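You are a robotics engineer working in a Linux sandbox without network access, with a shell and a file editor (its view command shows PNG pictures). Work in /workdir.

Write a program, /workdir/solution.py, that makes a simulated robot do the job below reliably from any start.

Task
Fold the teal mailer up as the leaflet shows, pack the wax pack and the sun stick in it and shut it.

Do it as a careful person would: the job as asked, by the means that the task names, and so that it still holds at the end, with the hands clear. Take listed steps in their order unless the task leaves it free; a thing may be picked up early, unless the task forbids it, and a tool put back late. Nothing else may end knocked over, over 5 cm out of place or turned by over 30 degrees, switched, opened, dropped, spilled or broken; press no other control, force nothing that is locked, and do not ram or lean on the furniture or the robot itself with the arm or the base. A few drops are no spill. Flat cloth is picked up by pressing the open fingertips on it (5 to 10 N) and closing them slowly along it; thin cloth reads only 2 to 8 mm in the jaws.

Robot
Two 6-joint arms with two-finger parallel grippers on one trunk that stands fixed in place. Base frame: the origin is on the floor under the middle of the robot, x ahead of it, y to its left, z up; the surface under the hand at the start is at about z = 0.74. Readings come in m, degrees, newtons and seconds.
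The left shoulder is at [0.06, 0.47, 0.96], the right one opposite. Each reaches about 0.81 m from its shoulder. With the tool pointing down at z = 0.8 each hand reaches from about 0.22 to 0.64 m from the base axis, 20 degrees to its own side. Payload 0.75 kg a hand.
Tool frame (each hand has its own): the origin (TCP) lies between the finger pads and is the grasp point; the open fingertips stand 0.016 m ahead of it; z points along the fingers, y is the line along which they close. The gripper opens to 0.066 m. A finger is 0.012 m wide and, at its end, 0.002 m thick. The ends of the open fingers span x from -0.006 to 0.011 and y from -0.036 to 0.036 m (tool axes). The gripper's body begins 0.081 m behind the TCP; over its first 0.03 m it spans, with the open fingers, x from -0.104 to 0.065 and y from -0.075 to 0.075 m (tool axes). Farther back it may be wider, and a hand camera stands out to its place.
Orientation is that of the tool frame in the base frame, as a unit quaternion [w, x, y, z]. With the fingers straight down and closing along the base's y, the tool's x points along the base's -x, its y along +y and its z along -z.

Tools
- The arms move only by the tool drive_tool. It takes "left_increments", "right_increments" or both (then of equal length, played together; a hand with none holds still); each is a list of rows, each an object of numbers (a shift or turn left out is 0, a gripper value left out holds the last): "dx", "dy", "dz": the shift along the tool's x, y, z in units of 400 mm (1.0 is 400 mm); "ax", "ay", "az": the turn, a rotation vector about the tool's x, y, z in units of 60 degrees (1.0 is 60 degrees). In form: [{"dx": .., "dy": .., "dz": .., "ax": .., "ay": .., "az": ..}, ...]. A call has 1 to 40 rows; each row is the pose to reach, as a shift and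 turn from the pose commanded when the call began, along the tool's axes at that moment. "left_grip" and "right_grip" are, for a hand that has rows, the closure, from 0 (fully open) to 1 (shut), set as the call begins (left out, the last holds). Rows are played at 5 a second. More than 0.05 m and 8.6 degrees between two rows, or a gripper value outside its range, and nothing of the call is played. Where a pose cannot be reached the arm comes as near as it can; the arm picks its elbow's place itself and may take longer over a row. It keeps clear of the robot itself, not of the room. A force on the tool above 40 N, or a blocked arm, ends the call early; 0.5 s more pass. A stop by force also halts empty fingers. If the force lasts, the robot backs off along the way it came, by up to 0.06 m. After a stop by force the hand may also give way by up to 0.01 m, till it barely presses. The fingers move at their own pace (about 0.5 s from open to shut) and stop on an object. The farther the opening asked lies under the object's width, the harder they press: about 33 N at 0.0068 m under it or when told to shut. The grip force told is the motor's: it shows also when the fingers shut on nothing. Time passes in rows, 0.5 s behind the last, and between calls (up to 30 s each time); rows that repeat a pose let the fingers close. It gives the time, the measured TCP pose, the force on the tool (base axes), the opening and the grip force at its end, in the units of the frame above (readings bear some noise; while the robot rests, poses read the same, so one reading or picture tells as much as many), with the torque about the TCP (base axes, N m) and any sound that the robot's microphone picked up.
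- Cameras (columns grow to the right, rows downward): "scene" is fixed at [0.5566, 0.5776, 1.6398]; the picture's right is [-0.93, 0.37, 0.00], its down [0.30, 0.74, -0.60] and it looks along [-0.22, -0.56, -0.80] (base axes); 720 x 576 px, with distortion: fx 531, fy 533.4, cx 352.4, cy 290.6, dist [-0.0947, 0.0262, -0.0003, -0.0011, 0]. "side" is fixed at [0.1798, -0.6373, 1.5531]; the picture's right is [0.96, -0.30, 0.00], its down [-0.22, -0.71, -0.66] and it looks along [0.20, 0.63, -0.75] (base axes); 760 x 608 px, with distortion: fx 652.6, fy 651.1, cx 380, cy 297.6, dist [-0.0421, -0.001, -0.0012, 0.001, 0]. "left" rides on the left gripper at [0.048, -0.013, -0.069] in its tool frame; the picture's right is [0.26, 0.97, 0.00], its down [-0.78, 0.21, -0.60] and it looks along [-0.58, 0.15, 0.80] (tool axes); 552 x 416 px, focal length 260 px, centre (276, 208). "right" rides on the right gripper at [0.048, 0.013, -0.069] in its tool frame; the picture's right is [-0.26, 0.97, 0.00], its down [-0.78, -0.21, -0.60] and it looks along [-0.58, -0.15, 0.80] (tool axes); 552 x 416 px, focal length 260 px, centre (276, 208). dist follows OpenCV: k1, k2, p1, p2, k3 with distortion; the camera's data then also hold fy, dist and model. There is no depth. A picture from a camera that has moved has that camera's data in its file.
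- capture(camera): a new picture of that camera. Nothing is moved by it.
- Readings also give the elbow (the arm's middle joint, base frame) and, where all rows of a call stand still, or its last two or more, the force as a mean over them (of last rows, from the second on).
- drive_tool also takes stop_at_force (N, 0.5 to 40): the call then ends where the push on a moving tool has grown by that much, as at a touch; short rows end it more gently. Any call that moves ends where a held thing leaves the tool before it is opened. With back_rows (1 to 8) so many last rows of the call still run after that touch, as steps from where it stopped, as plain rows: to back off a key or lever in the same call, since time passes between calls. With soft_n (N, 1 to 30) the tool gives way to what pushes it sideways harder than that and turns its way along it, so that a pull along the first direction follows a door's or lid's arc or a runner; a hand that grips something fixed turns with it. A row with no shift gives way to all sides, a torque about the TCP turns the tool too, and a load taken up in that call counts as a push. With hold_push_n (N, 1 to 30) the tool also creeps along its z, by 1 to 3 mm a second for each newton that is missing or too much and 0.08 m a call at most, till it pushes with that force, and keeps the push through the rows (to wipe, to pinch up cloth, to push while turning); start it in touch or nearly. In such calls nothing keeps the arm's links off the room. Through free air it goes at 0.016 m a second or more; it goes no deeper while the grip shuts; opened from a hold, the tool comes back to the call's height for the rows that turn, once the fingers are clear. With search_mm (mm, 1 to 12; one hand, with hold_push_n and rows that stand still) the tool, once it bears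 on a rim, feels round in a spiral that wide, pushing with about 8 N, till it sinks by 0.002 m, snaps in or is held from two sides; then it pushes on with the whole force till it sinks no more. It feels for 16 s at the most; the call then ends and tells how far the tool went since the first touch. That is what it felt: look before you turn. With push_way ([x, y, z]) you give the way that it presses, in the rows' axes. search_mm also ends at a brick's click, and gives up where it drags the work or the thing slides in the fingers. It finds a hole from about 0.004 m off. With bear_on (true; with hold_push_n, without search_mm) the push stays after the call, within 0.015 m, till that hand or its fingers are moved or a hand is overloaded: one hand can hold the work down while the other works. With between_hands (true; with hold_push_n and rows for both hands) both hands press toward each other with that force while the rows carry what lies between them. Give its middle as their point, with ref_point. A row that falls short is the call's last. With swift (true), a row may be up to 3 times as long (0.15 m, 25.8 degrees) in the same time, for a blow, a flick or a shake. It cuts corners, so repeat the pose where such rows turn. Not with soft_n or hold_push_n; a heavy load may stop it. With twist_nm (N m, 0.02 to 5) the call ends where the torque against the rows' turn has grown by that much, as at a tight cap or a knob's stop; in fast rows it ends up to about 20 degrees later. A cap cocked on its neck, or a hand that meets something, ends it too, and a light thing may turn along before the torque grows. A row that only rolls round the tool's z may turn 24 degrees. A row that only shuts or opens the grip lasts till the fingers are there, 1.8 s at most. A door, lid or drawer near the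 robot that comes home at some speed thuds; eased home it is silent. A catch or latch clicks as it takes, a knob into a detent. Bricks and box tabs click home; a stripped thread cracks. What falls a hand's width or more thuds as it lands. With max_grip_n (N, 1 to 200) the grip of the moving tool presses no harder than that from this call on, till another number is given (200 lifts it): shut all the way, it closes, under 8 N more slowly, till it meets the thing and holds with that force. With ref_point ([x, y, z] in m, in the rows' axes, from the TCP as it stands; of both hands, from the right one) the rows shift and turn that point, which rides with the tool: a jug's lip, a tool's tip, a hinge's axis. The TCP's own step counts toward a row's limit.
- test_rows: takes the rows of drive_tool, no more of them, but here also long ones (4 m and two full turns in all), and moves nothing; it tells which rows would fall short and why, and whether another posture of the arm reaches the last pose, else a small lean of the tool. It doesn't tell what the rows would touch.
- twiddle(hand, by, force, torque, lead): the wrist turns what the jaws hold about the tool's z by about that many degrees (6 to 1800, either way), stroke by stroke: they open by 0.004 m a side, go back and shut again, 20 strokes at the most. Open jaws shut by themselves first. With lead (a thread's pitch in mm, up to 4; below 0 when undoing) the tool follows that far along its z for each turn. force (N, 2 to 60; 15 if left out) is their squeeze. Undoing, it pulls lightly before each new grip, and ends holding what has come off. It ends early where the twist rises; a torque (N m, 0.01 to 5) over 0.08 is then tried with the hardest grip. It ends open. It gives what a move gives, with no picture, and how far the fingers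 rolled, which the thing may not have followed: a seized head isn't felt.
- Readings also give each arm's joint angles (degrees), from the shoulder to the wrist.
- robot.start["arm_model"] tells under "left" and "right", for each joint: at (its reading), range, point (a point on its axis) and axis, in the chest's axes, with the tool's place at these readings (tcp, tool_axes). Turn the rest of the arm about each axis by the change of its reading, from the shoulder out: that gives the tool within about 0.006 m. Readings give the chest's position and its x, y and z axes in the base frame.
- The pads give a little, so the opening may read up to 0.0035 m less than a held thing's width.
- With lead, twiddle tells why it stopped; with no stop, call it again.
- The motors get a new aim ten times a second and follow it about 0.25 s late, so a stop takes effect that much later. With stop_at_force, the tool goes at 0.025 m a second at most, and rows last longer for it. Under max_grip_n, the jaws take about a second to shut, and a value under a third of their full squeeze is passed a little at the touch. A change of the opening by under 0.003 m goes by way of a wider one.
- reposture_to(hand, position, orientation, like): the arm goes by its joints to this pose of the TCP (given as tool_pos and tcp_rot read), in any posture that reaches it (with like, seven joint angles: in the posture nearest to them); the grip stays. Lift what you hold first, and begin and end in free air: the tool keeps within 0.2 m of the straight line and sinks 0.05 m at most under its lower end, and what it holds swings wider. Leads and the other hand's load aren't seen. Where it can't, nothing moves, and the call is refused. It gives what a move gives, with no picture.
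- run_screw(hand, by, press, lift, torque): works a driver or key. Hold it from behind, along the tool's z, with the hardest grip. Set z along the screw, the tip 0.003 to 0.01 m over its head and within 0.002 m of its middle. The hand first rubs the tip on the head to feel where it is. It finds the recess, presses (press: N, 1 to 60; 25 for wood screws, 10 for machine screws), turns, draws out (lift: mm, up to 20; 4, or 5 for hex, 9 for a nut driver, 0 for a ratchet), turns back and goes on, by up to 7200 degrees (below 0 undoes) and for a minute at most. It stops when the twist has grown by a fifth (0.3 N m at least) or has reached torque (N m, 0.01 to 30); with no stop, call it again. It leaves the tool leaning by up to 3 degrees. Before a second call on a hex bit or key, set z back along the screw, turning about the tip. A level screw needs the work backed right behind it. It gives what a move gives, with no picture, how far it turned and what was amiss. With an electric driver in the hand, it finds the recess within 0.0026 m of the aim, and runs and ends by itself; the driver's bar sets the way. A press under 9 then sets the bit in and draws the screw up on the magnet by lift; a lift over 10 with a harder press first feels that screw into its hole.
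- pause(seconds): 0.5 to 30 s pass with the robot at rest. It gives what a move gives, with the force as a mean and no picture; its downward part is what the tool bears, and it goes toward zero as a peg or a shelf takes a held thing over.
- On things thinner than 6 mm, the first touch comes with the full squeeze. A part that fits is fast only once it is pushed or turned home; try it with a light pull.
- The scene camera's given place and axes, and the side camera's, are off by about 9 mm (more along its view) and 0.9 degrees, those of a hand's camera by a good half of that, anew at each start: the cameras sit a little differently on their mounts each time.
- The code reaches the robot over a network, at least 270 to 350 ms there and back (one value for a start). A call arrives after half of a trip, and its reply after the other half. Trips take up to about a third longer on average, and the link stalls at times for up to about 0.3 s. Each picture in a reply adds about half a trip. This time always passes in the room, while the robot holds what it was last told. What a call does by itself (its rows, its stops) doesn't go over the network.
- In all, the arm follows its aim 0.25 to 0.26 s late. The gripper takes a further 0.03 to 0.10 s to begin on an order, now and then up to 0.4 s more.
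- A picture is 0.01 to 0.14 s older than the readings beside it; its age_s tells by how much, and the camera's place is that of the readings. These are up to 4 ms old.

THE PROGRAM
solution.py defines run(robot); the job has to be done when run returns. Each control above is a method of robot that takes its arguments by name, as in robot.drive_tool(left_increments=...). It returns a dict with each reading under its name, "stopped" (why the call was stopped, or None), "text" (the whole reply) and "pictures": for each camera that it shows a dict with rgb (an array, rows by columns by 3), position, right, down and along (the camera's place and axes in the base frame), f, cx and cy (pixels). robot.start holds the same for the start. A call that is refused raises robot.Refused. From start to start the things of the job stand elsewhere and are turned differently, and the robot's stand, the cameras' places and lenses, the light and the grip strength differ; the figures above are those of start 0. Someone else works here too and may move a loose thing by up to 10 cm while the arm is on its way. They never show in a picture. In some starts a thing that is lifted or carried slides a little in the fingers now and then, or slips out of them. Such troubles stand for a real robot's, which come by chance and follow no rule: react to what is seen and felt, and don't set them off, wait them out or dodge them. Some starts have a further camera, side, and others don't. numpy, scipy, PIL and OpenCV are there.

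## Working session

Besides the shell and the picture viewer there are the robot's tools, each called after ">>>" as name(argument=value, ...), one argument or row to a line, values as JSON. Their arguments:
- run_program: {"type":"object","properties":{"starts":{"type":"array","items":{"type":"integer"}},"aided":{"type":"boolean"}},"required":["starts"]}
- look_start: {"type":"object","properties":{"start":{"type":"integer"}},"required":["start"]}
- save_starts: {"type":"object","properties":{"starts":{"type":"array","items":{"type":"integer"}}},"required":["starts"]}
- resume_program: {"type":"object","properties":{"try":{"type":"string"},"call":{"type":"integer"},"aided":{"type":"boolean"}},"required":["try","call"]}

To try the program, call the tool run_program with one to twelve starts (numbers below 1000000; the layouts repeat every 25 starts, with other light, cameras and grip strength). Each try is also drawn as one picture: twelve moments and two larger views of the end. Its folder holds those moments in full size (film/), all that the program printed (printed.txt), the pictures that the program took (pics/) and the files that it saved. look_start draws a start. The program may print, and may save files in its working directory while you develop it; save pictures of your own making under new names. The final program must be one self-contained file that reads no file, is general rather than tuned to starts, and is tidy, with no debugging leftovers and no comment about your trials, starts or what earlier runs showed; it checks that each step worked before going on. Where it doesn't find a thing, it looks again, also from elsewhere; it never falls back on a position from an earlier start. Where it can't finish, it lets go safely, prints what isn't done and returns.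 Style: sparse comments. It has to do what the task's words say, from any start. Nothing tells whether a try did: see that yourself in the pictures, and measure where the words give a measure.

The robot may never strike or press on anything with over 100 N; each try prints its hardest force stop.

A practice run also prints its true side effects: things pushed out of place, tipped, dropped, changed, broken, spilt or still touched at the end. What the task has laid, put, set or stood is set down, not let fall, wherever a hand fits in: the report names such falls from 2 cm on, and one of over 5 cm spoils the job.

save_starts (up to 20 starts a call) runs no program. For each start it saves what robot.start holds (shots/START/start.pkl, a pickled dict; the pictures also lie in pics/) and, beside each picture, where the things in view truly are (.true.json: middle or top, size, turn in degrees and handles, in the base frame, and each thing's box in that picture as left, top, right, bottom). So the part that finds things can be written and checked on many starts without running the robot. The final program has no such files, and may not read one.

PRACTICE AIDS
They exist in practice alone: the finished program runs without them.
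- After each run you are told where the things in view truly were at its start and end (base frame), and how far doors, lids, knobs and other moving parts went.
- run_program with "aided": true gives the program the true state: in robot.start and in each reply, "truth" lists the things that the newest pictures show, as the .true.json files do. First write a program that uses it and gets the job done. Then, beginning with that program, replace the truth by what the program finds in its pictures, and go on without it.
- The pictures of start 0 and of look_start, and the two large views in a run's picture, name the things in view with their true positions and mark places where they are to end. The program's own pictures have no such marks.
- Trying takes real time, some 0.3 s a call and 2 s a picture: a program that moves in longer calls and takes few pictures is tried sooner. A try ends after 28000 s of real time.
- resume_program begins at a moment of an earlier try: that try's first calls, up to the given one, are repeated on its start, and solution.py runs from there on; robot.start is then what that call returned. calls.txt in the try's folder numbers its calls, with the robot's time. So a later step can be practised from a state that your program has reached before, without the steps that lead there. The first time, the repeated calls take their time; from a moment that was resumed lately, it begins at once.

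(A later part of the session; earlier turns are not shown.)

```bash
cd /workdir; cat src/a_math.py src/b_card.py src/c_sight.py
```

```text
"""Folds the teal mailer, packs the wax pack and the sun stick in it and shuts it."""
from functools import partial

import cv2
import numpy as np
from scipy.optimize import least_squares
from scipy.spatial.transform import Rotation

MM = 0.001
TABLE = 0.74
HANDS = ('left', 'right')
SIDES = {'left': 1, 'right': -1}
OTHER = {'left': 'right', 'right': 'left'}
UP = np.array([0.0, 0.0, 1.0])
NO_PUSH = np.zeros(3)
inv = np.linalg.inv


class Trouble(Exception):
    pass


def unit(v):
    v = np.asarray(v, float)
    return v / np.linalg.norm(v)


def sin(a):
    return np.sin(np.radians(a))


def cos(a):
    return np.cos(np.radians(a))


def wrap(a):
    return (a + 180) % 360 - 180


def turn(v):
    return cv2.Rodrigues(np.array(v, float))[0]


def turn_of(R):
    return Rotation.from_matrix(R).as_rotvec()


def pose(p, R):
    T = np.eye(4)
    T[:3, :3], T[:3, 3] = R, p
    return T


def about(point, rotvec):
    R = turn(rotvec)
    return pose(point - R @ point, R)


def nudge(v):
    return pose(v[:3], turn(v[3:6]))


def twist(T):
    return np.r_[T[:3, 3], turn_of(T[:3, :3])]


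def on_table(x, y, yaw):
    return pose([x, y, TABLE], turn(UP * np.radians(yaw)))


def yaw_of(T):
    return np.degrees(np.arctan2(T[1, 0], T[0, 0]))


def place(T, P):
    return np.asarray(P) @ T[:3, :3].T + T[:3, 3]


def shifted(T, d):
    return pose(T[:3, 3] + d, T[:3, :3])


def aim(z, y):
    z = unit(z)
    x = unit(np.cross(y, z))
    return np.column_stack([x, np.cross(z, x), z])


def between(A, B, t):
    R = A[:3, :3] @ turn(t * turn_of(A[:3, :3].T @ B[:3, :3]))
    return pose(A[:3, 3] + t * (B[:3, 3] - A[:3, 3]), R)


def gap(A, B):
    v = twist(inv(A) @ B)
    return np.linalg.norm(v[:3]), np.degrees(np.linalg.norm(v[3:]))


# The mailer's frame: x toward the lid, y along the floor's long side, z up from the table.
CARD = 2.6
WALL = 63.0


def mirrored(half):
    return half + [(x, -y) for x, y in half[::-1]]


def die_cut():
    """name: (parent, hinge point, hinge axis, outline), parents first."""
    cut = {
        'floor': (None, (0, 0), (0, 1), mirrored([(49, 83.2), (-49, 83.2)])),
        'front': ('floor', (-49, 0), (0, 1),
                  mirrored([(-49, 80), (-112, 80), (-112, 11.3), (-106.3, 9), (-102.3, 3)])),
        'back': ('floor', (49, 0), (0, -1), mirrored([(112, 80), (49, 80)])),
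        'lid': ('back', (112, 0), (0, -1), mirrored([(206.5, 72), (112, 72)])),
        'tuck': ('lid', (206.5, 0), (0, -1),
                 mirrored([(263.8, 44), (262.2, 53), (257.5, 60.7), (251, 65.3), (245, 67), (206.5, 67.3)])),
    }
    ear = [(109.9, 80), (108.5, 101), (95, 125), (55.5, 125), (52, 121.5), (52, 80)]
    side = {
        'outer': ('floor', 83.2, [(49.5, 83.2), (49.5, 146.4), (-49.5, 146.4), (-49.5, 83.2)]),
        'top': ('outer', 146.4, [(46, 146.4), (46, 153.2), (-46, 153.2), (-46, 146.4)]),
        'inner': ('top', 153.2, [(45.7, 153.2), (42.7, 213.7), (-42.7, 213.7), (-45.7, 153.2)]),
        'front ear': ('front', 80, [(-x, y) for x, y in ear[::-1]]),
        'back ear': ('back', 80, ear),
        'wing': ('lid', 72, [(200, 72), (180, 126), (156, 126), (142.8, 117), (132.8, 108),
                             (125.3, 99.5), (118.8, 88.5), (112.5, 72)]),
    }
    for hand, s in SIDES.items():
        for name, (parent, y, outline) in side.items():
            cut[f'{hand} {name}'] = (f'{hand} {parent}' if parent in side else parent, (0, s * y), (s, 0),
                                     [(u, s * v) for u, v in outline[::s]])
    return {name: (parent, np.r_[point, CARD / 2] * MM, np.r_[axis, 0.0],
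                   np.array([(x, y, CARD / 2) for x, y in outline]) * MM)
            for name, (parent, point, axis, outline) in cut.items()}


PANELS = die_cut()


PANEL_NAMES = list(PANELS)
HINGES = PANEL_NAMES[1:]


def panel_poses(frame, folds):
    T = {None: frame}
    for name, (parent, point, axis, _) in PANELS.items():
        T[name] = T[parent] @ about(point, axis * np.radians(folds.get(name, 0.0)))
    return np.array([T[name] for name in PANELS])


def hangs_on(name, hinge):
    return name is not None and (name == hinge or hangs_on(PANELS[name][0], hinge))


def flat_mask(x, y):
    """The flat blank drawn on the grid with these coordinates, each panel with its number plus one."""
    mask = np.zeros((len(y), len(x)), np.uint8)
    for index, (*_, outline) in enumerate(PANELS.values()):
        px = (outline[:, :2] - [x[0], y[0]]) / (x[1] - x[0])
        cv2.fillPoly(mask, [np.int32(np.round(px * 16))], index + 1, shift=4)
    return mask


PANEL_MAP = flat_mask(*[np.arange(-600, 600) * MM / 2] * 2)


def panel_at(P):
    col, row = np.moveaxis(np.clip(np.round(P[..., :2] / (MM / 2)) + 600, 0, 1199).astype(int), -1, 0)
    return PANEL_MAP[row, col].astype(int) - 1


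def rim_samples(step=4 * MM):
    """Points along every panel's border: panel, point, outward normal, and whether it is a cut edge."""
    found = []
    for index, (*_, outline) in enumerate(PANELS.values()):
        for a, b in zip(outline, np.roll(outline, -1, 0)):
            length = np.linalg.norm(b - a)
            count = int((length - 2 * MM) / step)
            normal = np.cross(unit(b - a), UP)
            for i in range(count):
                p = a + unit(b - a) * (1.5 * MM + (length - 3 * MM) * (i + 0.5) / count)
                found.append((index, p, normal, panel_at(p + 4.5 * MM * normal) < 0, panel_at(p + MM * normal) < 0))
    return [np.array(column) for column in zip(*found)]


RIM_PANEL, RIM_POINT, RIM_NORMAL, RIM_FREE, RIM_CUT = rim_samples()
RIM_HINGES = np.array([[hangs_on(name, hinge) for hinge in HINGES] for name in PANELS])[RIM_PANEL]


class Picture:
    def __init__(self, camera, data):
        self.camera = camera
        self.rgb = cv2.GaussianBlur(data['rgb'].astype(np.float32), (0, 0), 0.7)
        self.focal = np.array([data['f'], data.get('fy', data['f'])])
        self.centre = np.array([data['cx'], data['cy']])
        self.dist = data.get('dist')
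        u, _, v = np.linalg.svd(np.column_stack([data['right'], data['down'], data['along']]))
        self.told = pose(data['position'], u @ v)
        self.pose = self.told
        self.joints = None
        self.wood = None

    def project(self, P, C=None):
        C = self.pose if C is None else C
        q = (P - C[:3, 3]) @ C[:3, :3]
        xy = np.clip(q[..., :2] / np.maximum(q[..., 2:], 1e-4), -50, 50)
        if self.dist is not None:
            k1, k2, p1, p2, k3 = self.dist
            x, y = np.moveaxis(np.clip(xy, -1.5, 1.5), -1, 0)
            r2 = x * x + y * y
            k = 1 + r2 * (k1 + r2 * (k2 + r2 * k3))
            xy = np.stack([x * k + 2 * p1 * x * y + p2 * (r2 + 2 * x * x),
                           y * k + 2 * p2 * x * y + p1 * (r2 + 2 * y * y)], -1)
        return xy * self.focal + self.centre

    def sample(self, uv):
        uv = uv.astype(np.float32)
        return cv2.remap(self.rgb, uv[..., 0], uv[..., 1], cv2.INTER_LINEAR, borderValue=0)

    def top_view(self, x, y, z=TABLE):
        X, Y = np.meshgrid(x, y)
        return self.sample(self.project(np.stack([X, Y, np.full_like(X, z)], -1)))

    def normals(self, P, along, outward, C=None):
        """Pixels of points on edges, and the unit normals there that point outward."""
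        uv = self.project(P, C)
        t = self.project(P + MM * along, C) - uv
        n = np.c_[t[:, 1], -t[:, 0]] / (np.linalg.norm(t, axis=1, keepdims=True) + 1e-9)
        return uv, n * np.sign(np.sum(n * (self.project(P + MM * outward, C) - uv), 1))[:, None]

    def edges(self, uv, n, reach, level, inside, outside):
        """Along each normal, the nearest place where `level` falls from an inside to an outside colour."""
        k = 6
        s = np.arange(-reach - 4, reach + 4.1, 0.5)
        rgb = self.sample(uv[:, None] + n[:, None] * s[None, :, None])
        d = level(rgb)
        high, low = d[:, :-2 * k], d[:, 2 * k:]
        e = d[:, k:-k] - (high + low) / 2
        good = inside(rgb[:, :-2 * k]) & outside(rgb[:, 2 * k:])
        good &= d[:, k - 2:-k - 2] - d[:, k + 2:-k + 2] > 0.35 * (high - low)
        at = s[k:-k - 1] + 0.5 * e[:, :-1] / np.maximum(e[:, :-1] - e[:, 1:], 1e-6)
        cost = np.where(good[:, :-1] & (e[:, :-1] > 0) & (e[:, 1:] <= 0), np.abs(at), 1e3)
        i, j = np.arange(len(uv)), cost.argmin(1)
        return uv + n * at[i, j, None], cost[i, j] <= reach


def greenness(rgb):
    return rgb[..., 1] - rgb[..., 0]


def is_teal(rgb):
    r, g, b = np.moveaxis(rgb, -1, 0)
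    return (g - r > 0.13 * (g + r) + 1) & (b < 1.25 * g)


def is_warm(rgb):
    r, g, b = np.moveaxis(rgb, -1, 0)
    return (r - g > 0.03 * (g + r)) & (r > 55) & (r > 1.15 * b)


def tint(rgb):
    """Redness, blueness and brightness on a logarithmic scale."""
    r, g, b = np.log(np.moveaxis(rgb, -1, 0) + 4)
    return np.stack([r - g, b - g, g], -1)


def wood_tint(picture):
    view = picture.top_view(np.arange(0.3, 0.56, 4 * MM), np.arange(-0.45, 0.45, 4 * MM))
    return np.median(tint(view[is_warm(view)]), 0)


def colours(rgb, wood):
    """Masks of the colours that matter, told from the table's wood as this camera sees it."""
    red, blue, light = np.moveaxis(tint(rgb) - wood, -1, 0)
    lit = light > -1.0
    masks = {'orange': lit & (red > 0.14) & (blue < -0.18),
             'white': (light > -0.55) & (blue > 0.16) & (red > -0.45),
             'blue': lit & (blue > 0.42) & (red < -0.45),
             'wood': lit & (np.abs(red) < 0.14) & (np.abs(blue) < 0.15)}
    masks['teal'] = is_teal(rgb) & ~masks['blue']
    return {name: mask.astype(np.float32) for name, mask in masks.items()}


def soft(residual, scale):
    return np.sign(residual) * scale * np.sqrt(np.log1p((residual / scale) ** 2))


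def find_blank(pictures, near=None):
    """Rough pose of the flat blank, by matching its shape in top views of the table."""
    cell = 4 * MM
    x, y = np.arange(-0.15, 0.95, cell), np.arange(-0.65, 0.65, cell)
    votes = np.zeros((len(y), len(x)), np.float32)
    for picture in pictures:
        view = picture.top_view(x, y)
        votes += is_teal(view).astype(np.float32) - is_warm(view)
    grid = np.arange(-70, 71) * cell
    shape = np.float32(flat_mask(grid, grid) > 0)
    shape = 1.6 * shape - 0.6 * cv2.dilate(shape, np.ones((13, 13)))
    best = (-np.inf, None)
    for yaw in np.arange(-180, 180, 3.0) if near is None else near + np.arange(-15, 16, 1.5):
        turned = cv2.warpAffine(shape, cv2.getRotationMatrix2D((70, 70), -yaw, 1), shape.shape)
        _, score, _, (col, row) = cv2.minMaxLoc(cv2.matchTemplate(votes, turned, cv2.TM_CCORR))
        if score > best[0]:
            best = (score, on_table(x[col + 70], y[row + 70], yaw))
    return best[1], best[0] / np.sum(shape > 0)


def view_of_blank(picture, blank, reaches=(24, 14, 8, 4, 3)):
    """The camera's pose in the flat blank's frame, its weight matrix and the number of edge points."""
    P, N = RIM_POINT[RIM_FREE], RIM_NORMAL[RIM_FREE]
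    start, v = inv(blank) @ picture.pose, np.zeros(6)
    P = P + np.outer(np.sum(N * (start[:3, 3] - P), 1) < 0, UP) * 0.7 * MM
    for reach in reaches:
        uv, n = picture.normals(P, np.cross(UP, N), N, start @ nudge(v))
        seen, ok = picture.edges(uv, n, reach, greenness, is_teal, is_warm)

        def misfit(v):
            r = np.sum((picture.project(P[ok], start @ nudge(v)) - seen[ok]) * n[ok], 1)
            return np.r_[0.5 * soft(r, max(0.7, reach / 5)), v[:3] / 0.02, v[3:] / 0.08]
        fit = least_squares(misfit, v, x_scale=0.01, max_nfev=12)
        v = fit.x
    spread = inv(fit.jac.T @ fit.jac) + np.diag([0.3 * MM] * 3 + [0.001] * 3) ** 2
    return start @ nudge(v), np.linalg.cholesky(inv(spread)).T, int(np.sum(np.abs(fit.fun[:-6]) < 0.45))


def finger_edges(width):
    """Points, directions and outward sides of the fingertips' silhouette, in the tool frame."""
    a, b = np.array([8.84, 0.16, 17.0]) * MM, np.array([-1.37, 0.0, 17.0]) * MM
    back, inner = np.array([0.18, 0.48, -1]), np.array([-0.35, 0.09, -1])
    rows = [(a + t * back, back, [1, 0.5, 0.5]) for t in np.linspace(0.003, 0.028, 12)]
    rows += [(b + t * inner, inner, [-1, -0.5, 0.3]) for t in np.linspace(0.003, 0.04, 12)]
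    rows += [(a + t * (b - a), unit(b - a), [0, -0.5, 1]) for t in np.linspace(0.25, 0.75, 6)]
    P, along, outward = (np.array(column, float) for column in zip(*rows))
    return [np.vstack([A, A * [1, -1, 1]]) for A in (P + [0, width / 2, 0], along, outward)]


def camera_on_hand(picture, mount, width):
    """The hand camera's true pose in the tool frame, from the open fingertips that it sees."""
    P, along, outward = finger_edges(width)
    v = np.zeros(6)
    for reach in (45, 35, 25, 15, 10, 6, 4, 3):
        uv, n = picture.normals(P, along, outward, mount @ nudge(v))
        seen, ok = picture.edges(uv, n, reach, lambda c: -c[..., 1],
                                 lambda c: c[..., 1] < 55, lambda c: c[..., 1] > 65)

        def misfit(v):
            r = np.sum((picture.project(P[ok], mount @ nudge(v)) - seen[ok]) * n[ok], 1)
            return np.r_[0.7 * soft(r, max(1, reach / 4)), v[:3] / [0.003, 0.003, 0.007], v[3:] / 0.005]
        fit = least_squares(misfit, v, x_scale=0.01, max_nfev=12)
        v = fit.x
    return v if np.sum(np.abs(fit.fun[:-6]) < 0.5) >= 0.75 * len(P) else None
```

```bash
cd /workdir; cat src/d_things.py src/d_zmailer.py src/e_rig.py
```

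```text
CELL = 4 * MM
TABLE_X, TABLE_Y = np.arange(0.1, 0.85, CELL), np.arange(-0.62, 0.62, CELL)


def find_leaflet(pictures):
    """Places on the table that the leaflet stands on or hides."""
    votes = 0
    for picture in pictures:
        seen = colours(picture.top_view(TABLE_X, TABLE_Y), picture.wood)
        votes = votes + seen['white'] - seen['wood']
    mask = np.uint8((votes > 0) & (TABLE_X > 0.5))
    count, labels, stats, _ = cv2.connectedComponentsWithStats(cv2.morphologyEx(mask, cv2.MORPH_OPEN, np.ones((3, 3))))
    rows, cols = np.nonzero(np.isin(labels, [i for i in range(1, count) if stats[i, cv2.CC_STAT_AREA] > 400]))
    return np.c_[TABLE_X[cols], TABLE_Y[rows]]


def outline_score(picture, votes, polygons):
    """Sum of the votes inside the picture of these polygons."""
    uv = [picture.project(P) for P in polygons if np.min((P - picture.pose[:3, 3]) @ picture.pose[:3, 2]) > 15 * MM]
    if not uv:
        return 0.0
    low = np.maximum(np.min([p.min(0) for p in uv], 0), 0).astype(int)
    high = np.maximum(np.max([p.max(0) for p in uv], 0) + 2, 0).astype(int)
    window = votes[low[1]:high[1], low[0]:high[0]]
    if not window.size:
        return 0.0
    mask = np.zeros(window.shape, np.uint8)
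    for p in uv:
        cv2.fillConvexPoly(mask, cv2.convexHull(np.int32((p - low) * 16)), 1, shift=4)
    return float(np.sum(window * mask))


def climb(score, v, steps, rounds):
    """Coordinate search for the best score, with ever finer steps."""
    v, best = np.array(v, float), score(v)
    for scale in 0.5 ** np.arange(rounds):
        for _ in range(12):
            before = best
            for step in np.vstack([np.diag(steps), -np.diag(steps)]) * scale:
                if (trial := score(v + step)) > best:
                    v, best = v + step, trial
            if best == before:
                break
    return v, best


class Item:
    """A block, its top coloured in parts: (colour, from, to) along its length."""

    def __init__(self, name, size, parts, slot):
        self.name, self.size, self.parts, self.slot = name, np.array(size) * MM, parts, slot
        self.corners = np.array([(x, y, z) for x in (-0.5, 0.5) for y in (-0.5, 0.5) for z in (0, 1)]) * self.size
        self.frame = None

    def patterns(self, yaw):
        x, y = np.meshgrid(*[np.arange(-15, 16) * CELL] * 2)
        u, v = x * cos(yaw) + y * sin(yaw), y * cos(yaw) - x * sin(yaw)
        out = np.maximum(np.abs(u) - self.size[0] / 2, np.abs(v) - self.size[1] / 2)
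        masks = [(out < 0) & (u > a * self.size[0]) & (u < b * self.size[0]) for _, a, b in self.parts]
        masks.append((out > 6 * MM) & (out < 18 * MM))
        return [np.float32(mask / mask.sum()) for mask in masks]

    def search(self, picture):
        """Best match in a top view: score, x, y, yaw."""
        seen = colours(picture.top_view(TABLE_X, TABLE_Y, TABLE + self.size[2]), picture.wood)
        layers = [seen[colour] for colour, *_ in self.parts]
        layers.append((1 + seen['wood'] + seen['teal']) / 2 - np.sum(layers, 0) / 2)
        found = []
        for yaw in range(0, 360, 10):
            *parts, ground = [np.maximum(cv2.filter2D(layer, -1, pattern, borderType=cv2.BORDER_CONSTANT), 0)
                              for layer, pattern in zip(layers, self.patterns(yaw))]
            score = np.prod(parts, 0) ** (1 / len(parts)) * ground ** 2
            _, best, _, (col, row) = cv2.minMaxLoc(score)
            found.append((best, TABLE_X[col], TABLE_Y[row], yaw))
        return max(found)

    def find(self, pictures):
        """Sets the item's frame from the pictures; tells whether they show it."""
        match, *v = max(self.search(picture) for picture in pictures)
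        self.match = match
        if match < 0.36:
            return False
        votes = []
        for picture in pictures:
            seen = colours(picture.rgb, picture.wood)
            votes.append(sum(seen[colour] for colour, *_ in self.parts) - seen['wood'] - seen['teal'])

        def score(v):
            block = [place(on_table(*v), self.corners)]
            return sum(outline_score(picture, vote, block) for picture, vote in zip(pictures, votes))
        self.frame = on_table(*climb(score, v, (4 * MM, 4 * MM, 6), 4)[0])
        return True


def items():
    return [Item('sun stick', (74, 34, 18), [('white', -0.5, 0.2), ('blue', 0.2, 0.5)], -27),
            Item('wax pack', (70, 48, 20), [('orange', -0.5, 0.5)], 23)]


def first_hits(poses, eye, P):
    """How far along the rays from `eye` through the points the nearest panel lies, in units of their lengths."""
    back = inv(poses)
    start = back[:, None, :3, :3] @ eye + back[:, None, :3, 3]
    way = (P - eye) @ back[:, :3, :3].transpose(0, 2, 1)
    t = (CARD / 2 * MM - start[..., 2]) / (way[..., 2] + 1e-12)
    hit = (t > 0) & (panel_at(start + t[..., None] * way) == np.arange(len(poses))[:, None])
    return np.where(hit, t, np.inf).min(0)


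def seen_rim(picture, C, poses):
    """The rim points that can show as edges: indices, places, pixels and outward normals in the picture."""
    R, eye = poses[RIM_PANEL, :3, :3], C[:3, 3]
    P = np.einsum('nij,nj->ni', R, RIM_POINT) + poses[RIM_PANEL, :3, 3]
    outward, face = np.einsum('nij,nj->ni', R, RIM_NORMAL), R[:, :, 2]
    distance = np.linalg.norm(P - eye, axis=1)
    facing = np.sum((eye - P) * face, 1) / distance
    uv = picture.project(P, C)
    ok = ((P - eye) @ C[:3, 2] > 0.03) & np.all((uv > 4) & (uv < np.array(picture.rgb.shape[1::-1]) - 5), 1)
    ok &= np.abs(facing) * 0.04 / distance * picture.focal[0] > 3
    ok &= first_hits(poses, eye, P - 2 * MM * outward) > 1 - 4 * MM / distance
    behind = first_hits(poses, eye, P + 3 * MM * outward)
    ok &= np.isinf(behind) | (RIM_CUT & (behind > 1 + 4 * MM / distance) & (distance < 0.4))
    P = P[ok] + np.sign(facing[ok, None]) * face[ok] * 0.9 * MM
    if not ok.any():
        return ok, P, P[:, :2], P[:, :2]
    return (ok, P, *picture.normals(P, np.cross(face[ok], outward[ok]), outward[ok], C))


class Mailer:
    """Where the mailer lies and how far each crease is folded."""

    def __init__(self, frame):
        self.frame = frame
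        self.folds = dict.fromkeys(HINGES, 0.0)
        self.held = set()

    def hold(self, folds):
        """Creases that a clamp or a latch keeps at these angles."""
        self.folds.update(folds)
        self.held |= set(folds)

    def fit(self, pictures, worked):
        before = dict(self.folds)
        self.folds.update(worked)
        self.match_outline(pictures, before)
        self.match_edges(pictures, worked)

    def match_outline(self, pictures, before):
        """Rough search for the place and the creases at which the panels cover the most teal and the least table."""
        votes, teal = [], 0
        for picture in pictures:
            seen = colours(picture.rgb, picture.wood)
            area = (np.linalg.norm(picture.pose[:3, 3] - self.frame[:3, 3]) / picture.focal[0] / MM) ** 2
            votes.append((seen['teal'] - seen['wood']) * area)
            teal += seen['teal'].sum() * area

        def score(v, folds=self.folds, without=None):
            poses = panel_poses(on_table(*v), folds)
            sheets = [place(T, PANELS[name][3]) for T, name in zip(poses, PANELS) if not hangs_on(name, without)]
            return sum(outline_score(picture, vote, sheets) for picture, vote in zip(pictures, votes))

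        def surprise(name, angle):
            beyond = abs(angle - np.clip(angle, *sorted((before[name], self.folds[name]))))
            return 8 * min(abs(angle - self.folds[name]), 30) + 12 * np.clip(beyond - 15, 0, 60)

        def refined(v, rounds):
            folds = dict(self.folds)
            for _ in range(rounds):
                for name in (name for name in HINGES if name not in self.held):
                    angles = [a for a in self.folds[name] + np.arange(-140, 141, 7.0) if -25 < a < 140]
                    folds[name] = max(angles, key=lambda a: score(v, {**folds, name: a}) - surprise(name, a))
                v, best = climb(partial(score, folds=folds), v, (6 * MM, 6 * MM, 3), 3)
            return best - 4 * sum(surprise(*fold) for fold in folds.items()), v, folds
        start = np.r_[self.frame[:2, 3], yaw_of(self.frame)]
        found = [refined(climb(score, start, (8 * MM, 8 * MM, 4), 3)[0], 1)]
        self.quality = found[0][0] / teal
        if found[0][0] < 0.75 * teal:
            shifts = np.arange(-120, 121, 40) * MM
            seeds = [start + (x, y, yaw) for x in shifts for y in shifts for yaw in range(-60, 61, 20)]
            found.append(refined(start, 2))
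            for rough in (score, partial(score, without='back')):
                places = [climb(rough, seed, (16 * MM, 16 * MM, 8), 3) for seed in [start] + sorted(seeds, key=rough)[-3:]]
                found.append(refined(max(places, key=lambda match: match[1])[0], 2))
        _, v, self.folds = max(found, key=lambda match: match[0])
        self.frame = on_table(*v)

    def match_edges(self, pictures, worked):
        """Gauss-Newton on the frame, the creases and a small slack of each camera."""
        count = 6 + len(HINGES)
        slack = {True: [1.5 * MM] * 3 + [0.005] * 3, False: [MM] * 3 + [0.001] * 3}
        doubts = [0.1 if name in self.held else 12 if name in worked else 5 for name in HINGES]
        spread = np.r_[5 * MM, 5 * MM, MM, 0.01, 0.01, 0.1, np.radians(doubts),
                       np.ravel([slack[picture.camera in HANDS] for picture in pictures])]
        v, start = np.zeros(len(spread)), np.array([self.folds[name] for name in HINGES])
        for reach in (8, 8, 6, 6, 4, 4, 2.5, 2.5):
            frame = pose(self.frame[:3, 3] + v[:3], turn(v[3:6]) @ self.frame[:3, :3])
            folds = dict(zip(HINGES, start + np.degrees(v[6:count])))
            poses = panel_poses(frame, folds)
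            points = np.array([place(T, panel[1]) for T, panel in zip(poses, PANELS.values())])[1:]
            axes = np.array([T[:3, :3] @ panel[2] for T, panel in zip(poses, PANELS.values())])[1:]
            H, g = np.diag(spread ** -2), -v / spread ** 2
            for index, picture in enumerate(pictures):
                own = slice(count + 6 * index, count + 6 * index + 6)
                C = pose(picture.pose[:3, 3] + v[own][:3], turn(v[own][3:]) @ picture.pose[:3, :3])
                ok, P, uv, n = seen_rim(picture, C, poses)
                if not ok.any():
                    continue
                slope = np.stack([np.sum((picture.project(P + MM * e, C) - uv) * n, 1) for e in np.eye(3)], 1) / MM
                scale = np.maximum(np.linalg.norm(slope, axis=1) * MM, 0.6)
                seen, found = picture.edges(uv, n, int(np.ceil(reach * min(scale.max(), 3))), greenness, is_teal, is_warm)
                miss = np.sum((seen - uv) * n, 1)
                J = np.zeros((len(P), len(v)))
                J[:, :3], J[:, 3:6] = slope, np.cross(P - frame[:3, 3], slope)
                J[:, 6:count] = np.sum(np.cross(axes, P[:, None] - points) * slope[:, None], 2) * RIM_HINGES[ok]
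                J[:, own] = -np.c_[slope, np.cross(P - C[:3, 3], slope)]
                weight = found * np.maximum(1 - (miss / scale / reach) ** 2, 0) ** 2 / (2 * scale) ** 2
                H, g = H + J.T @ (weight[:, None] * J), g + J.T @ (weight * miss)
            v = v + np.linalg.solve(H, g)
        self.frame = on_table(*(self.frame[:2, 3] + v[:2]), yaw_of(self.frame) + np.degrees(v[5]))
        self.folds = dict(zip(HINGES, start + np.degrees(v[6:count])))


TIP = np.array([3.7, 0.0, 17.0]) * MM
FULL_WIDTH = 0.066
PLAY = np.radians([0.35, 0.65, 0.46, 0.18, 0.13, 0.3])
STIFFNESS = np.array([85, 260, 260, 55, 80, 30])
TURNING = [0, 1, 3, 4, 5, 6]


def read_pose(reply, hand):
    w, x, y, z = reply[hand + '_tcp_rot']
    return pose(reply[hand + '_tool_pos'], Rotation.from_quat([x, y, z, w]).as_matrix())


class Arm:
    """Kinematics of one arm as it is read, and the errors between that and the truth."""
    # Joint zeros, the arm's footing, the camera on the hand.
    SPREAD = np.r_[0.02, 0.01, 0.01, 0.05, 0.05, 0.05, 0.008, 0.005, 0.002, [0.006] * 3, [0.004] * 3, [0.006] * 3]

    def __init__(self, start, hand):
        model = start['arm_model'][hand]
        chest = pose(start['chest position'], np.array(start['chest axes']).T)
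        self.hand = hand
        self.zero = np.radians(model['at'])[TURNING]
        self.range = np.radians(model['range'])[TURNING]
        self.points = place(chest, np.array(model['point'])[TURNING])
        self.axes = np.array([chest[:3, :3] @ unit(model['axis'][j]) for j in TURNING])
        self.home = chest @ pose(model['tcp'], turn(turn_of(np.array(model['tool_axes']).T)))
        self.mount = inv(read_pose(start, hand)) @ Picture(hand, start['pictures'][hand]).told
        self.errors = np.zeros(18)
        self.mount_errors = []
        self.read(start)
        self.told = read_pose(start, hand)
        self.aimed = self.q.copy()
        self.lead = np.zeros(6)
        self.push = NO_PUSH

    def chain(self, q):
        T, points, axes = np.eye(4), [], []
        for point, axis, angle in zip(self.points, self.axes, q - self.zero):
            points.append(place(T, point))
            axes.append(T[:3, :3] @ axis)
            T = T @ about(point, axis * angle)
        T = T @ self.home
        return T, np.vstack([np.cross(axes, place(T, TIP) - points).T, 0.2 * np.transpose(axes)])

    def footing(self, errors):
        return shifted(about(self.points[1], errors[9:12]), errors[6:9])

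    def truly(self, q, errors=None):
        errors = self.errors if errors is None else errors
        return self.footing(errors) @ self.chain(q + errors[:6])[0]

    def camera(self, q, errors=None):
        errors = self.errors if errors is None else errors
        return self.truly(q, errors) @ self.mount @ nudge(errors[12:])

    def solve(self, goal, q, wrist=True):
        """Joint readings for a true pose, the wrist bent down; without `wrist`, for the fingertip's place alone."""
        goal, q = inv(self.footing(self.errors)) @ goal, q + self.errors[:6]
        n = 6 if wrist else 3
        for _ in range(60):
            T, J = self.chain(q)
            miss = np.r_[place(goal, TIP) - place(T, TIP), 0.2 * turn_of(goal[:3, :3] @ T[:3, :3].T)][:n]
            if np.linalg.norm(miss) < 3e-5:
                break
            dq = np.linalg.solve(J[:n, :n].T @ J[:n, :n] + 2e-5 * np.eye(n), J[:n, :n].T @ miss)
            q[:n] += dq / max(1, np.abs(dq).max() / 0.3)
        if wrist and q[4] < 0:
            q[3:] = q[3] + np.pi, -q[4], q[5] + np.pi
        q = np.radians(wrap(np.degrees(q - self.errors[:6])))
        if np.linalg.norm(miss) > 2 * MM or np.any(np.abs(q - self.range.mean(1)) > np.ptp(self.range, axis=1) / 2):
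            raise Trouble(f'the {self.hand} hand cannot reach {np.round(goal[:3, 3], 3)}')
        return q

    def strain(self, q, push):
        """How far the soft joints must be led for the fingertip to exert this force."""
        return self.chain(q)[1][:3].T @ push / STIFFNESS

    def rows(self, path):
        twists = [twist(inv(self.told) @ self.chain(q)[0]) for q in path]
        return [dict(zip(('dx', 'dy', 'dz', 'ax', 'ay', 'az'), map(float, np.r_[v[:3] / 0.4, np.degrees(v[3:]) / 60])))
                for v in twists]

    def read(self, reply):
        q = np.radians(reply[self.hand + '_joint angles'])[TURNING]
        T, J = self.chain(q)
        miss = np.array(reply[self.hand + '_tool_pos']) - T[:3, 3]
        self.q = q + J[:3].T @ np.linalg.solve(J[:3] @ J[:3].T + 0.004 * np.eye(3), miss)
        self.width = reply[self.hand + '_grip_width']
        self.force = np.array(reply[self.hand + '_ft_force'])

    @property
    def now(self):
        return self.truly(self.q)

    @property
    def command(self):
        return self.aimed + self.lead + self.strain(self.aimed, self.push)

    @property
    def goal(self):
        return self.truly(self.aimed)


class Rig:
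    """Moves the arms in true coordinates and takes pictures with true camera poses."""

    def __init__(self, robot):
        self.robot = robot
        self.arms = {hand: Arm(robot.start, hand) for hand in HANDS}
        self.fixed = {name: np.zeros(6) for name in ('scene', 'side') if name in robot.start['pictures']}
        self.woods = {name: wood_tint(Picture(name, data)) for name, data in robot.start['pictures'].items()}
        self.views = []
        self.blanks = []
        self.clicks = 0
        self.carrying = False

    def drive(self, paths, **options):
        """Plays joint paths; goes on where a pinched flap has only slid out of the fingers."""
        paths = self.subdivided(paths)
        while length := len(next(iter(paths.values()))):
            for hand, path in paths.items():
                options[hand + '_increments'] = self.arms[hand].rows(path[:40])
            try:
                reply = self.robot.drive_tool(**options)
            except self.robot.Refused as refusal:
                self.halt(paths, None)
                raise Trouble(f'a move was refused: {refusal}')
            self.clicks += 'click' in str(reply.get('heard'))
            for hand, arm in self.arms.items():
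                arm.read(reply)
                if reply['stopped']:
                    arm.told = read_pose(reply, hand)
                elif hand in paths:
                    arm.told = arm.chain(paths[hand][:40][-1])[0]
            if reply['stopped'] and ('left the tool' not in reply['stopped'] or self.carrying):
                self.halt(HANDS, reply)
                raise Trouble(f'a move was stopped: {reply["stopped"]}')
            if short := [hand for hand in paths if f'{hand} hand out of reach' in reply['text']]:
                self.halt(short, reply)
                raise Trouble(f'the {short[0]} hand fell short')
            done = min(length, 40)
            if reply['stopped']:
                away = sum(np.abs(np.array(path[:40]) - self.arms[hand].q).sum(1) for hand, path in paths.items())
                done = min(int(away.argmin()) + 1, length - 1)
                paths = {hand: paths.get(hand, [arm.command] * length) for hand, arm in self.arms.items()}
            paths = self.subdivided({hand: path[done:] for hand, path in paths.items()})

    def subdivided(self, paths):
        fine = {hand: [] for hand in paths}
        last = {hand: (self.arms[hand].told, self.arms[hand].q) for hand in paths}
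        for row in zip(*paths.values()):
            poses = {hand: (self.arms[hand].chain(q)[0], q) for hand, q in zip(paths, row)}
            count = int(max(np.max(np.divide(gap(last[hand][0], poses[hand][0]), (0.042, 7.6))) for hand in paths)) + 1
            for hand, q in zip(paths, row):
                fine[hand] += list(np.linspace(last[hand][1], q, count + 1)[1:])
            last = poses
        return fine

    def halt(self, hands, reply):
        for hand in hands:
            arm = self.arms[hand]
            arm.told = read_pose(reply, hand) if reply else arm.told
            arm.aimed, arm.lead, arm.push = arm.q.copy(), np.zeros(6), NO_PUSH

    def move(self, left=None, right=None, speed=100, spin=30, hold=0, swing=False, **options):
        """Takes the tools through lists of true poses, in step, at `speed` mm/s and `spin` degrees/s.

        Each pose comes paired with the force that the fingertip is to exert there.
        Only with `swing` may a wrist go the long way round.
        """
        ways = {}
        for (hand, arm), way in zip(self.arms.items(), (left, right)):
            if way is not None:
                ways[hand] = [(arm.goal, arm.push, arm.aimed)]
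                for T, push in way if isinstance(way, list) else [way]:
                    last, _, before = ways[hand][-1]
                    q = arm.solve(T, before)
                    if not swing and np.degrees(np.abs(q - before)[3:].max()) > 1.5 * gap(last, T)[1] + 60:
                        raise Trouble(f'the {hand} wrist is at its limit')
                    ways[hand].append((T, push, q))
        legs = max(map(len, ways.values())) - 1
        ways = {hand: way + way[-1:] * (legs + 1 - len(way)) for hand, way in ways.items()}

        def rows(a, b):
            shift, angle = gap(a[0], b[0])
            joint = np.degrees(np.abs(b[2] - a[2]).max())
            times = shift / MM / speed, angle / spin, joint / spin / 1.2, np.linalg.norm(a[1] - b[1]) / 25, 0.1
            return int(np.ceil(5 * max(times) - 0.01))
        counts = [max(rows(*way[i:i + 2]) for way in ways.values()) for i in range(legs)]
        plans = {}
        for hand, way in ways.items():
            arm = self.arms[hand]
            q, lead, path = arm.aimed, arm.lead, []
            strained = q + arm.strain(q, arm.push)
            for (A, first, a), (B, second, b), count in zip(way, way[1:], counts):
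                for t in np.arange(1, count + 1) / count:
                    push = first + t * (second - first)
                    q = arm.solve(between(A, B, t), a + t * (b - a), wrist=False)
                    step = q + arm.strain(q, push) - strained
                    strained, lead = strained + step, np.clip(lead + 6 * step, -PLAY, PLAY)
                    path.append(strained + lead)
            plans[hand] = q, lead, push, path + path[-1:] * hold
        for hand, plan in plans.items():
            self.arms[hand].aimed, self.arms[hand].lead, self.arms[hand].push = plan[:3]
        self.drive({hand: plan[3] for hand, plan in plans.items()}, **options)

    def miss(self, hand):
        arm = self.arms[hand]
        return place(arm.now, TIP) - place(arm.goal, TIP)

    def settle(self, *hands, within=1.2, tries=4):
        """In free air, corrects what friction has left of the last move."""
        for _ in range(tries):
            paths = {}
            for hand in hands:
                arm = self.arms[hand]
                if np.linalg.norm(self.miss(hand)) > within * MM:
                    J = arm.chain(arm.q)[1][:3, :3]
                    short = np.r_[np.linalg.solve(J.T @ J + 0.002 * np.eye(3), J.T @ -self.miss(hand)), 0, 0, 0]
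                    lag = arm.aimed + arm.lead - arm.q
                    slack = np.where(np.abs(short) > 0.0012, np.maximum(0.85 * PLAY - lag * np.sign(short), 0), 0)
                    arm.lead = np.clip(arm.lead + 0.8 * short + slack * np.sign(short), -2.5 * PLAY, 2.5 * PLAY)
                    paths[hand] = [arm.aimed + arm.lead]
            if not paths:
                return
            self.drive(paths)

    def look(self, camera):
        picture = Picture(camera, self.robot.capture(camera=camera)['pictures'][camera])
        picture.wood = self.woods[camera]
        if camera in self.arms:
            picture.joints = self.arms[camera].q.copy()
        return self.posed(picture)

    def posed(self, picture):
        if picture.camera in self.arms:
            picture.pose = self.arms[picture.camera].camera(picture.joints)
        else:
            picture.pose = picture.told @ nudge(self.fixed[picture.camera])
        return picture

    def calibrate(self):
        """Fits the arms' and cameras' errors, and the blank's places, to all views of the flat blank."""
        names = list(self.arms) + list(self.fixed)
        parts = [arm.errors for arm in self.arms.values()] + list(self.fixed.values()) + self.blanks
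        cuts = np.cumsum([len(part) for part in parts])[:-1]

        def misfit(v):
            split = np.split(v, cuts)
            errors, blanks = dict(zip(names, split)), split[len(names):]
            out = []
            for picture, lying, seen, weight in self.views:
                e = errors[picture.camera]
                if picture.camera in self.arms:
                    C = self.arms[picture.camera].camera(picture.joints, e)
                else:
                    C = picture.told @ nudge(e)
                out.append(soft(weight @ twist(inv(on_table(*blanks[lying]) @ seen) @ C), 3))
            for hand, arm in self.arms.items():
                out.append(errors[hand] / Arm.SPREAD)
                if arm.mount_errors:
                    out.append((errors[hand][12:] - np.median(arm.mount_errors, 0)) / np.repeat([0.4 * MM, 0.004], 3))
            out += [errors[name] / [0.006, 0.006, 0.012, 0.012, 0.012, 0.012] for name in self.fixed]
            return np.concatenate(out)
        scale = np.r_[np.full(cuts[len(names) - 1], 0.01), [0.01, 0.01, 1] * len(self.blanks)]
        fit = least_squares(misfit, np.concatenate(parts), x_scale=scale, max_nfev=15, ftol=1e-3)
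        split = np.split(fit.x, cuts)
        for name, errors in zip(names, split):
            if name in self.arms:
                self.arms[name].errors = errors
            else:
                self.fixed[name] = errors
        self.blanks = split[len(names):]
        return np.linalg.norm(fit.fun[:6 * len(self.views)].reshape(-1, 6), axis=1)
```

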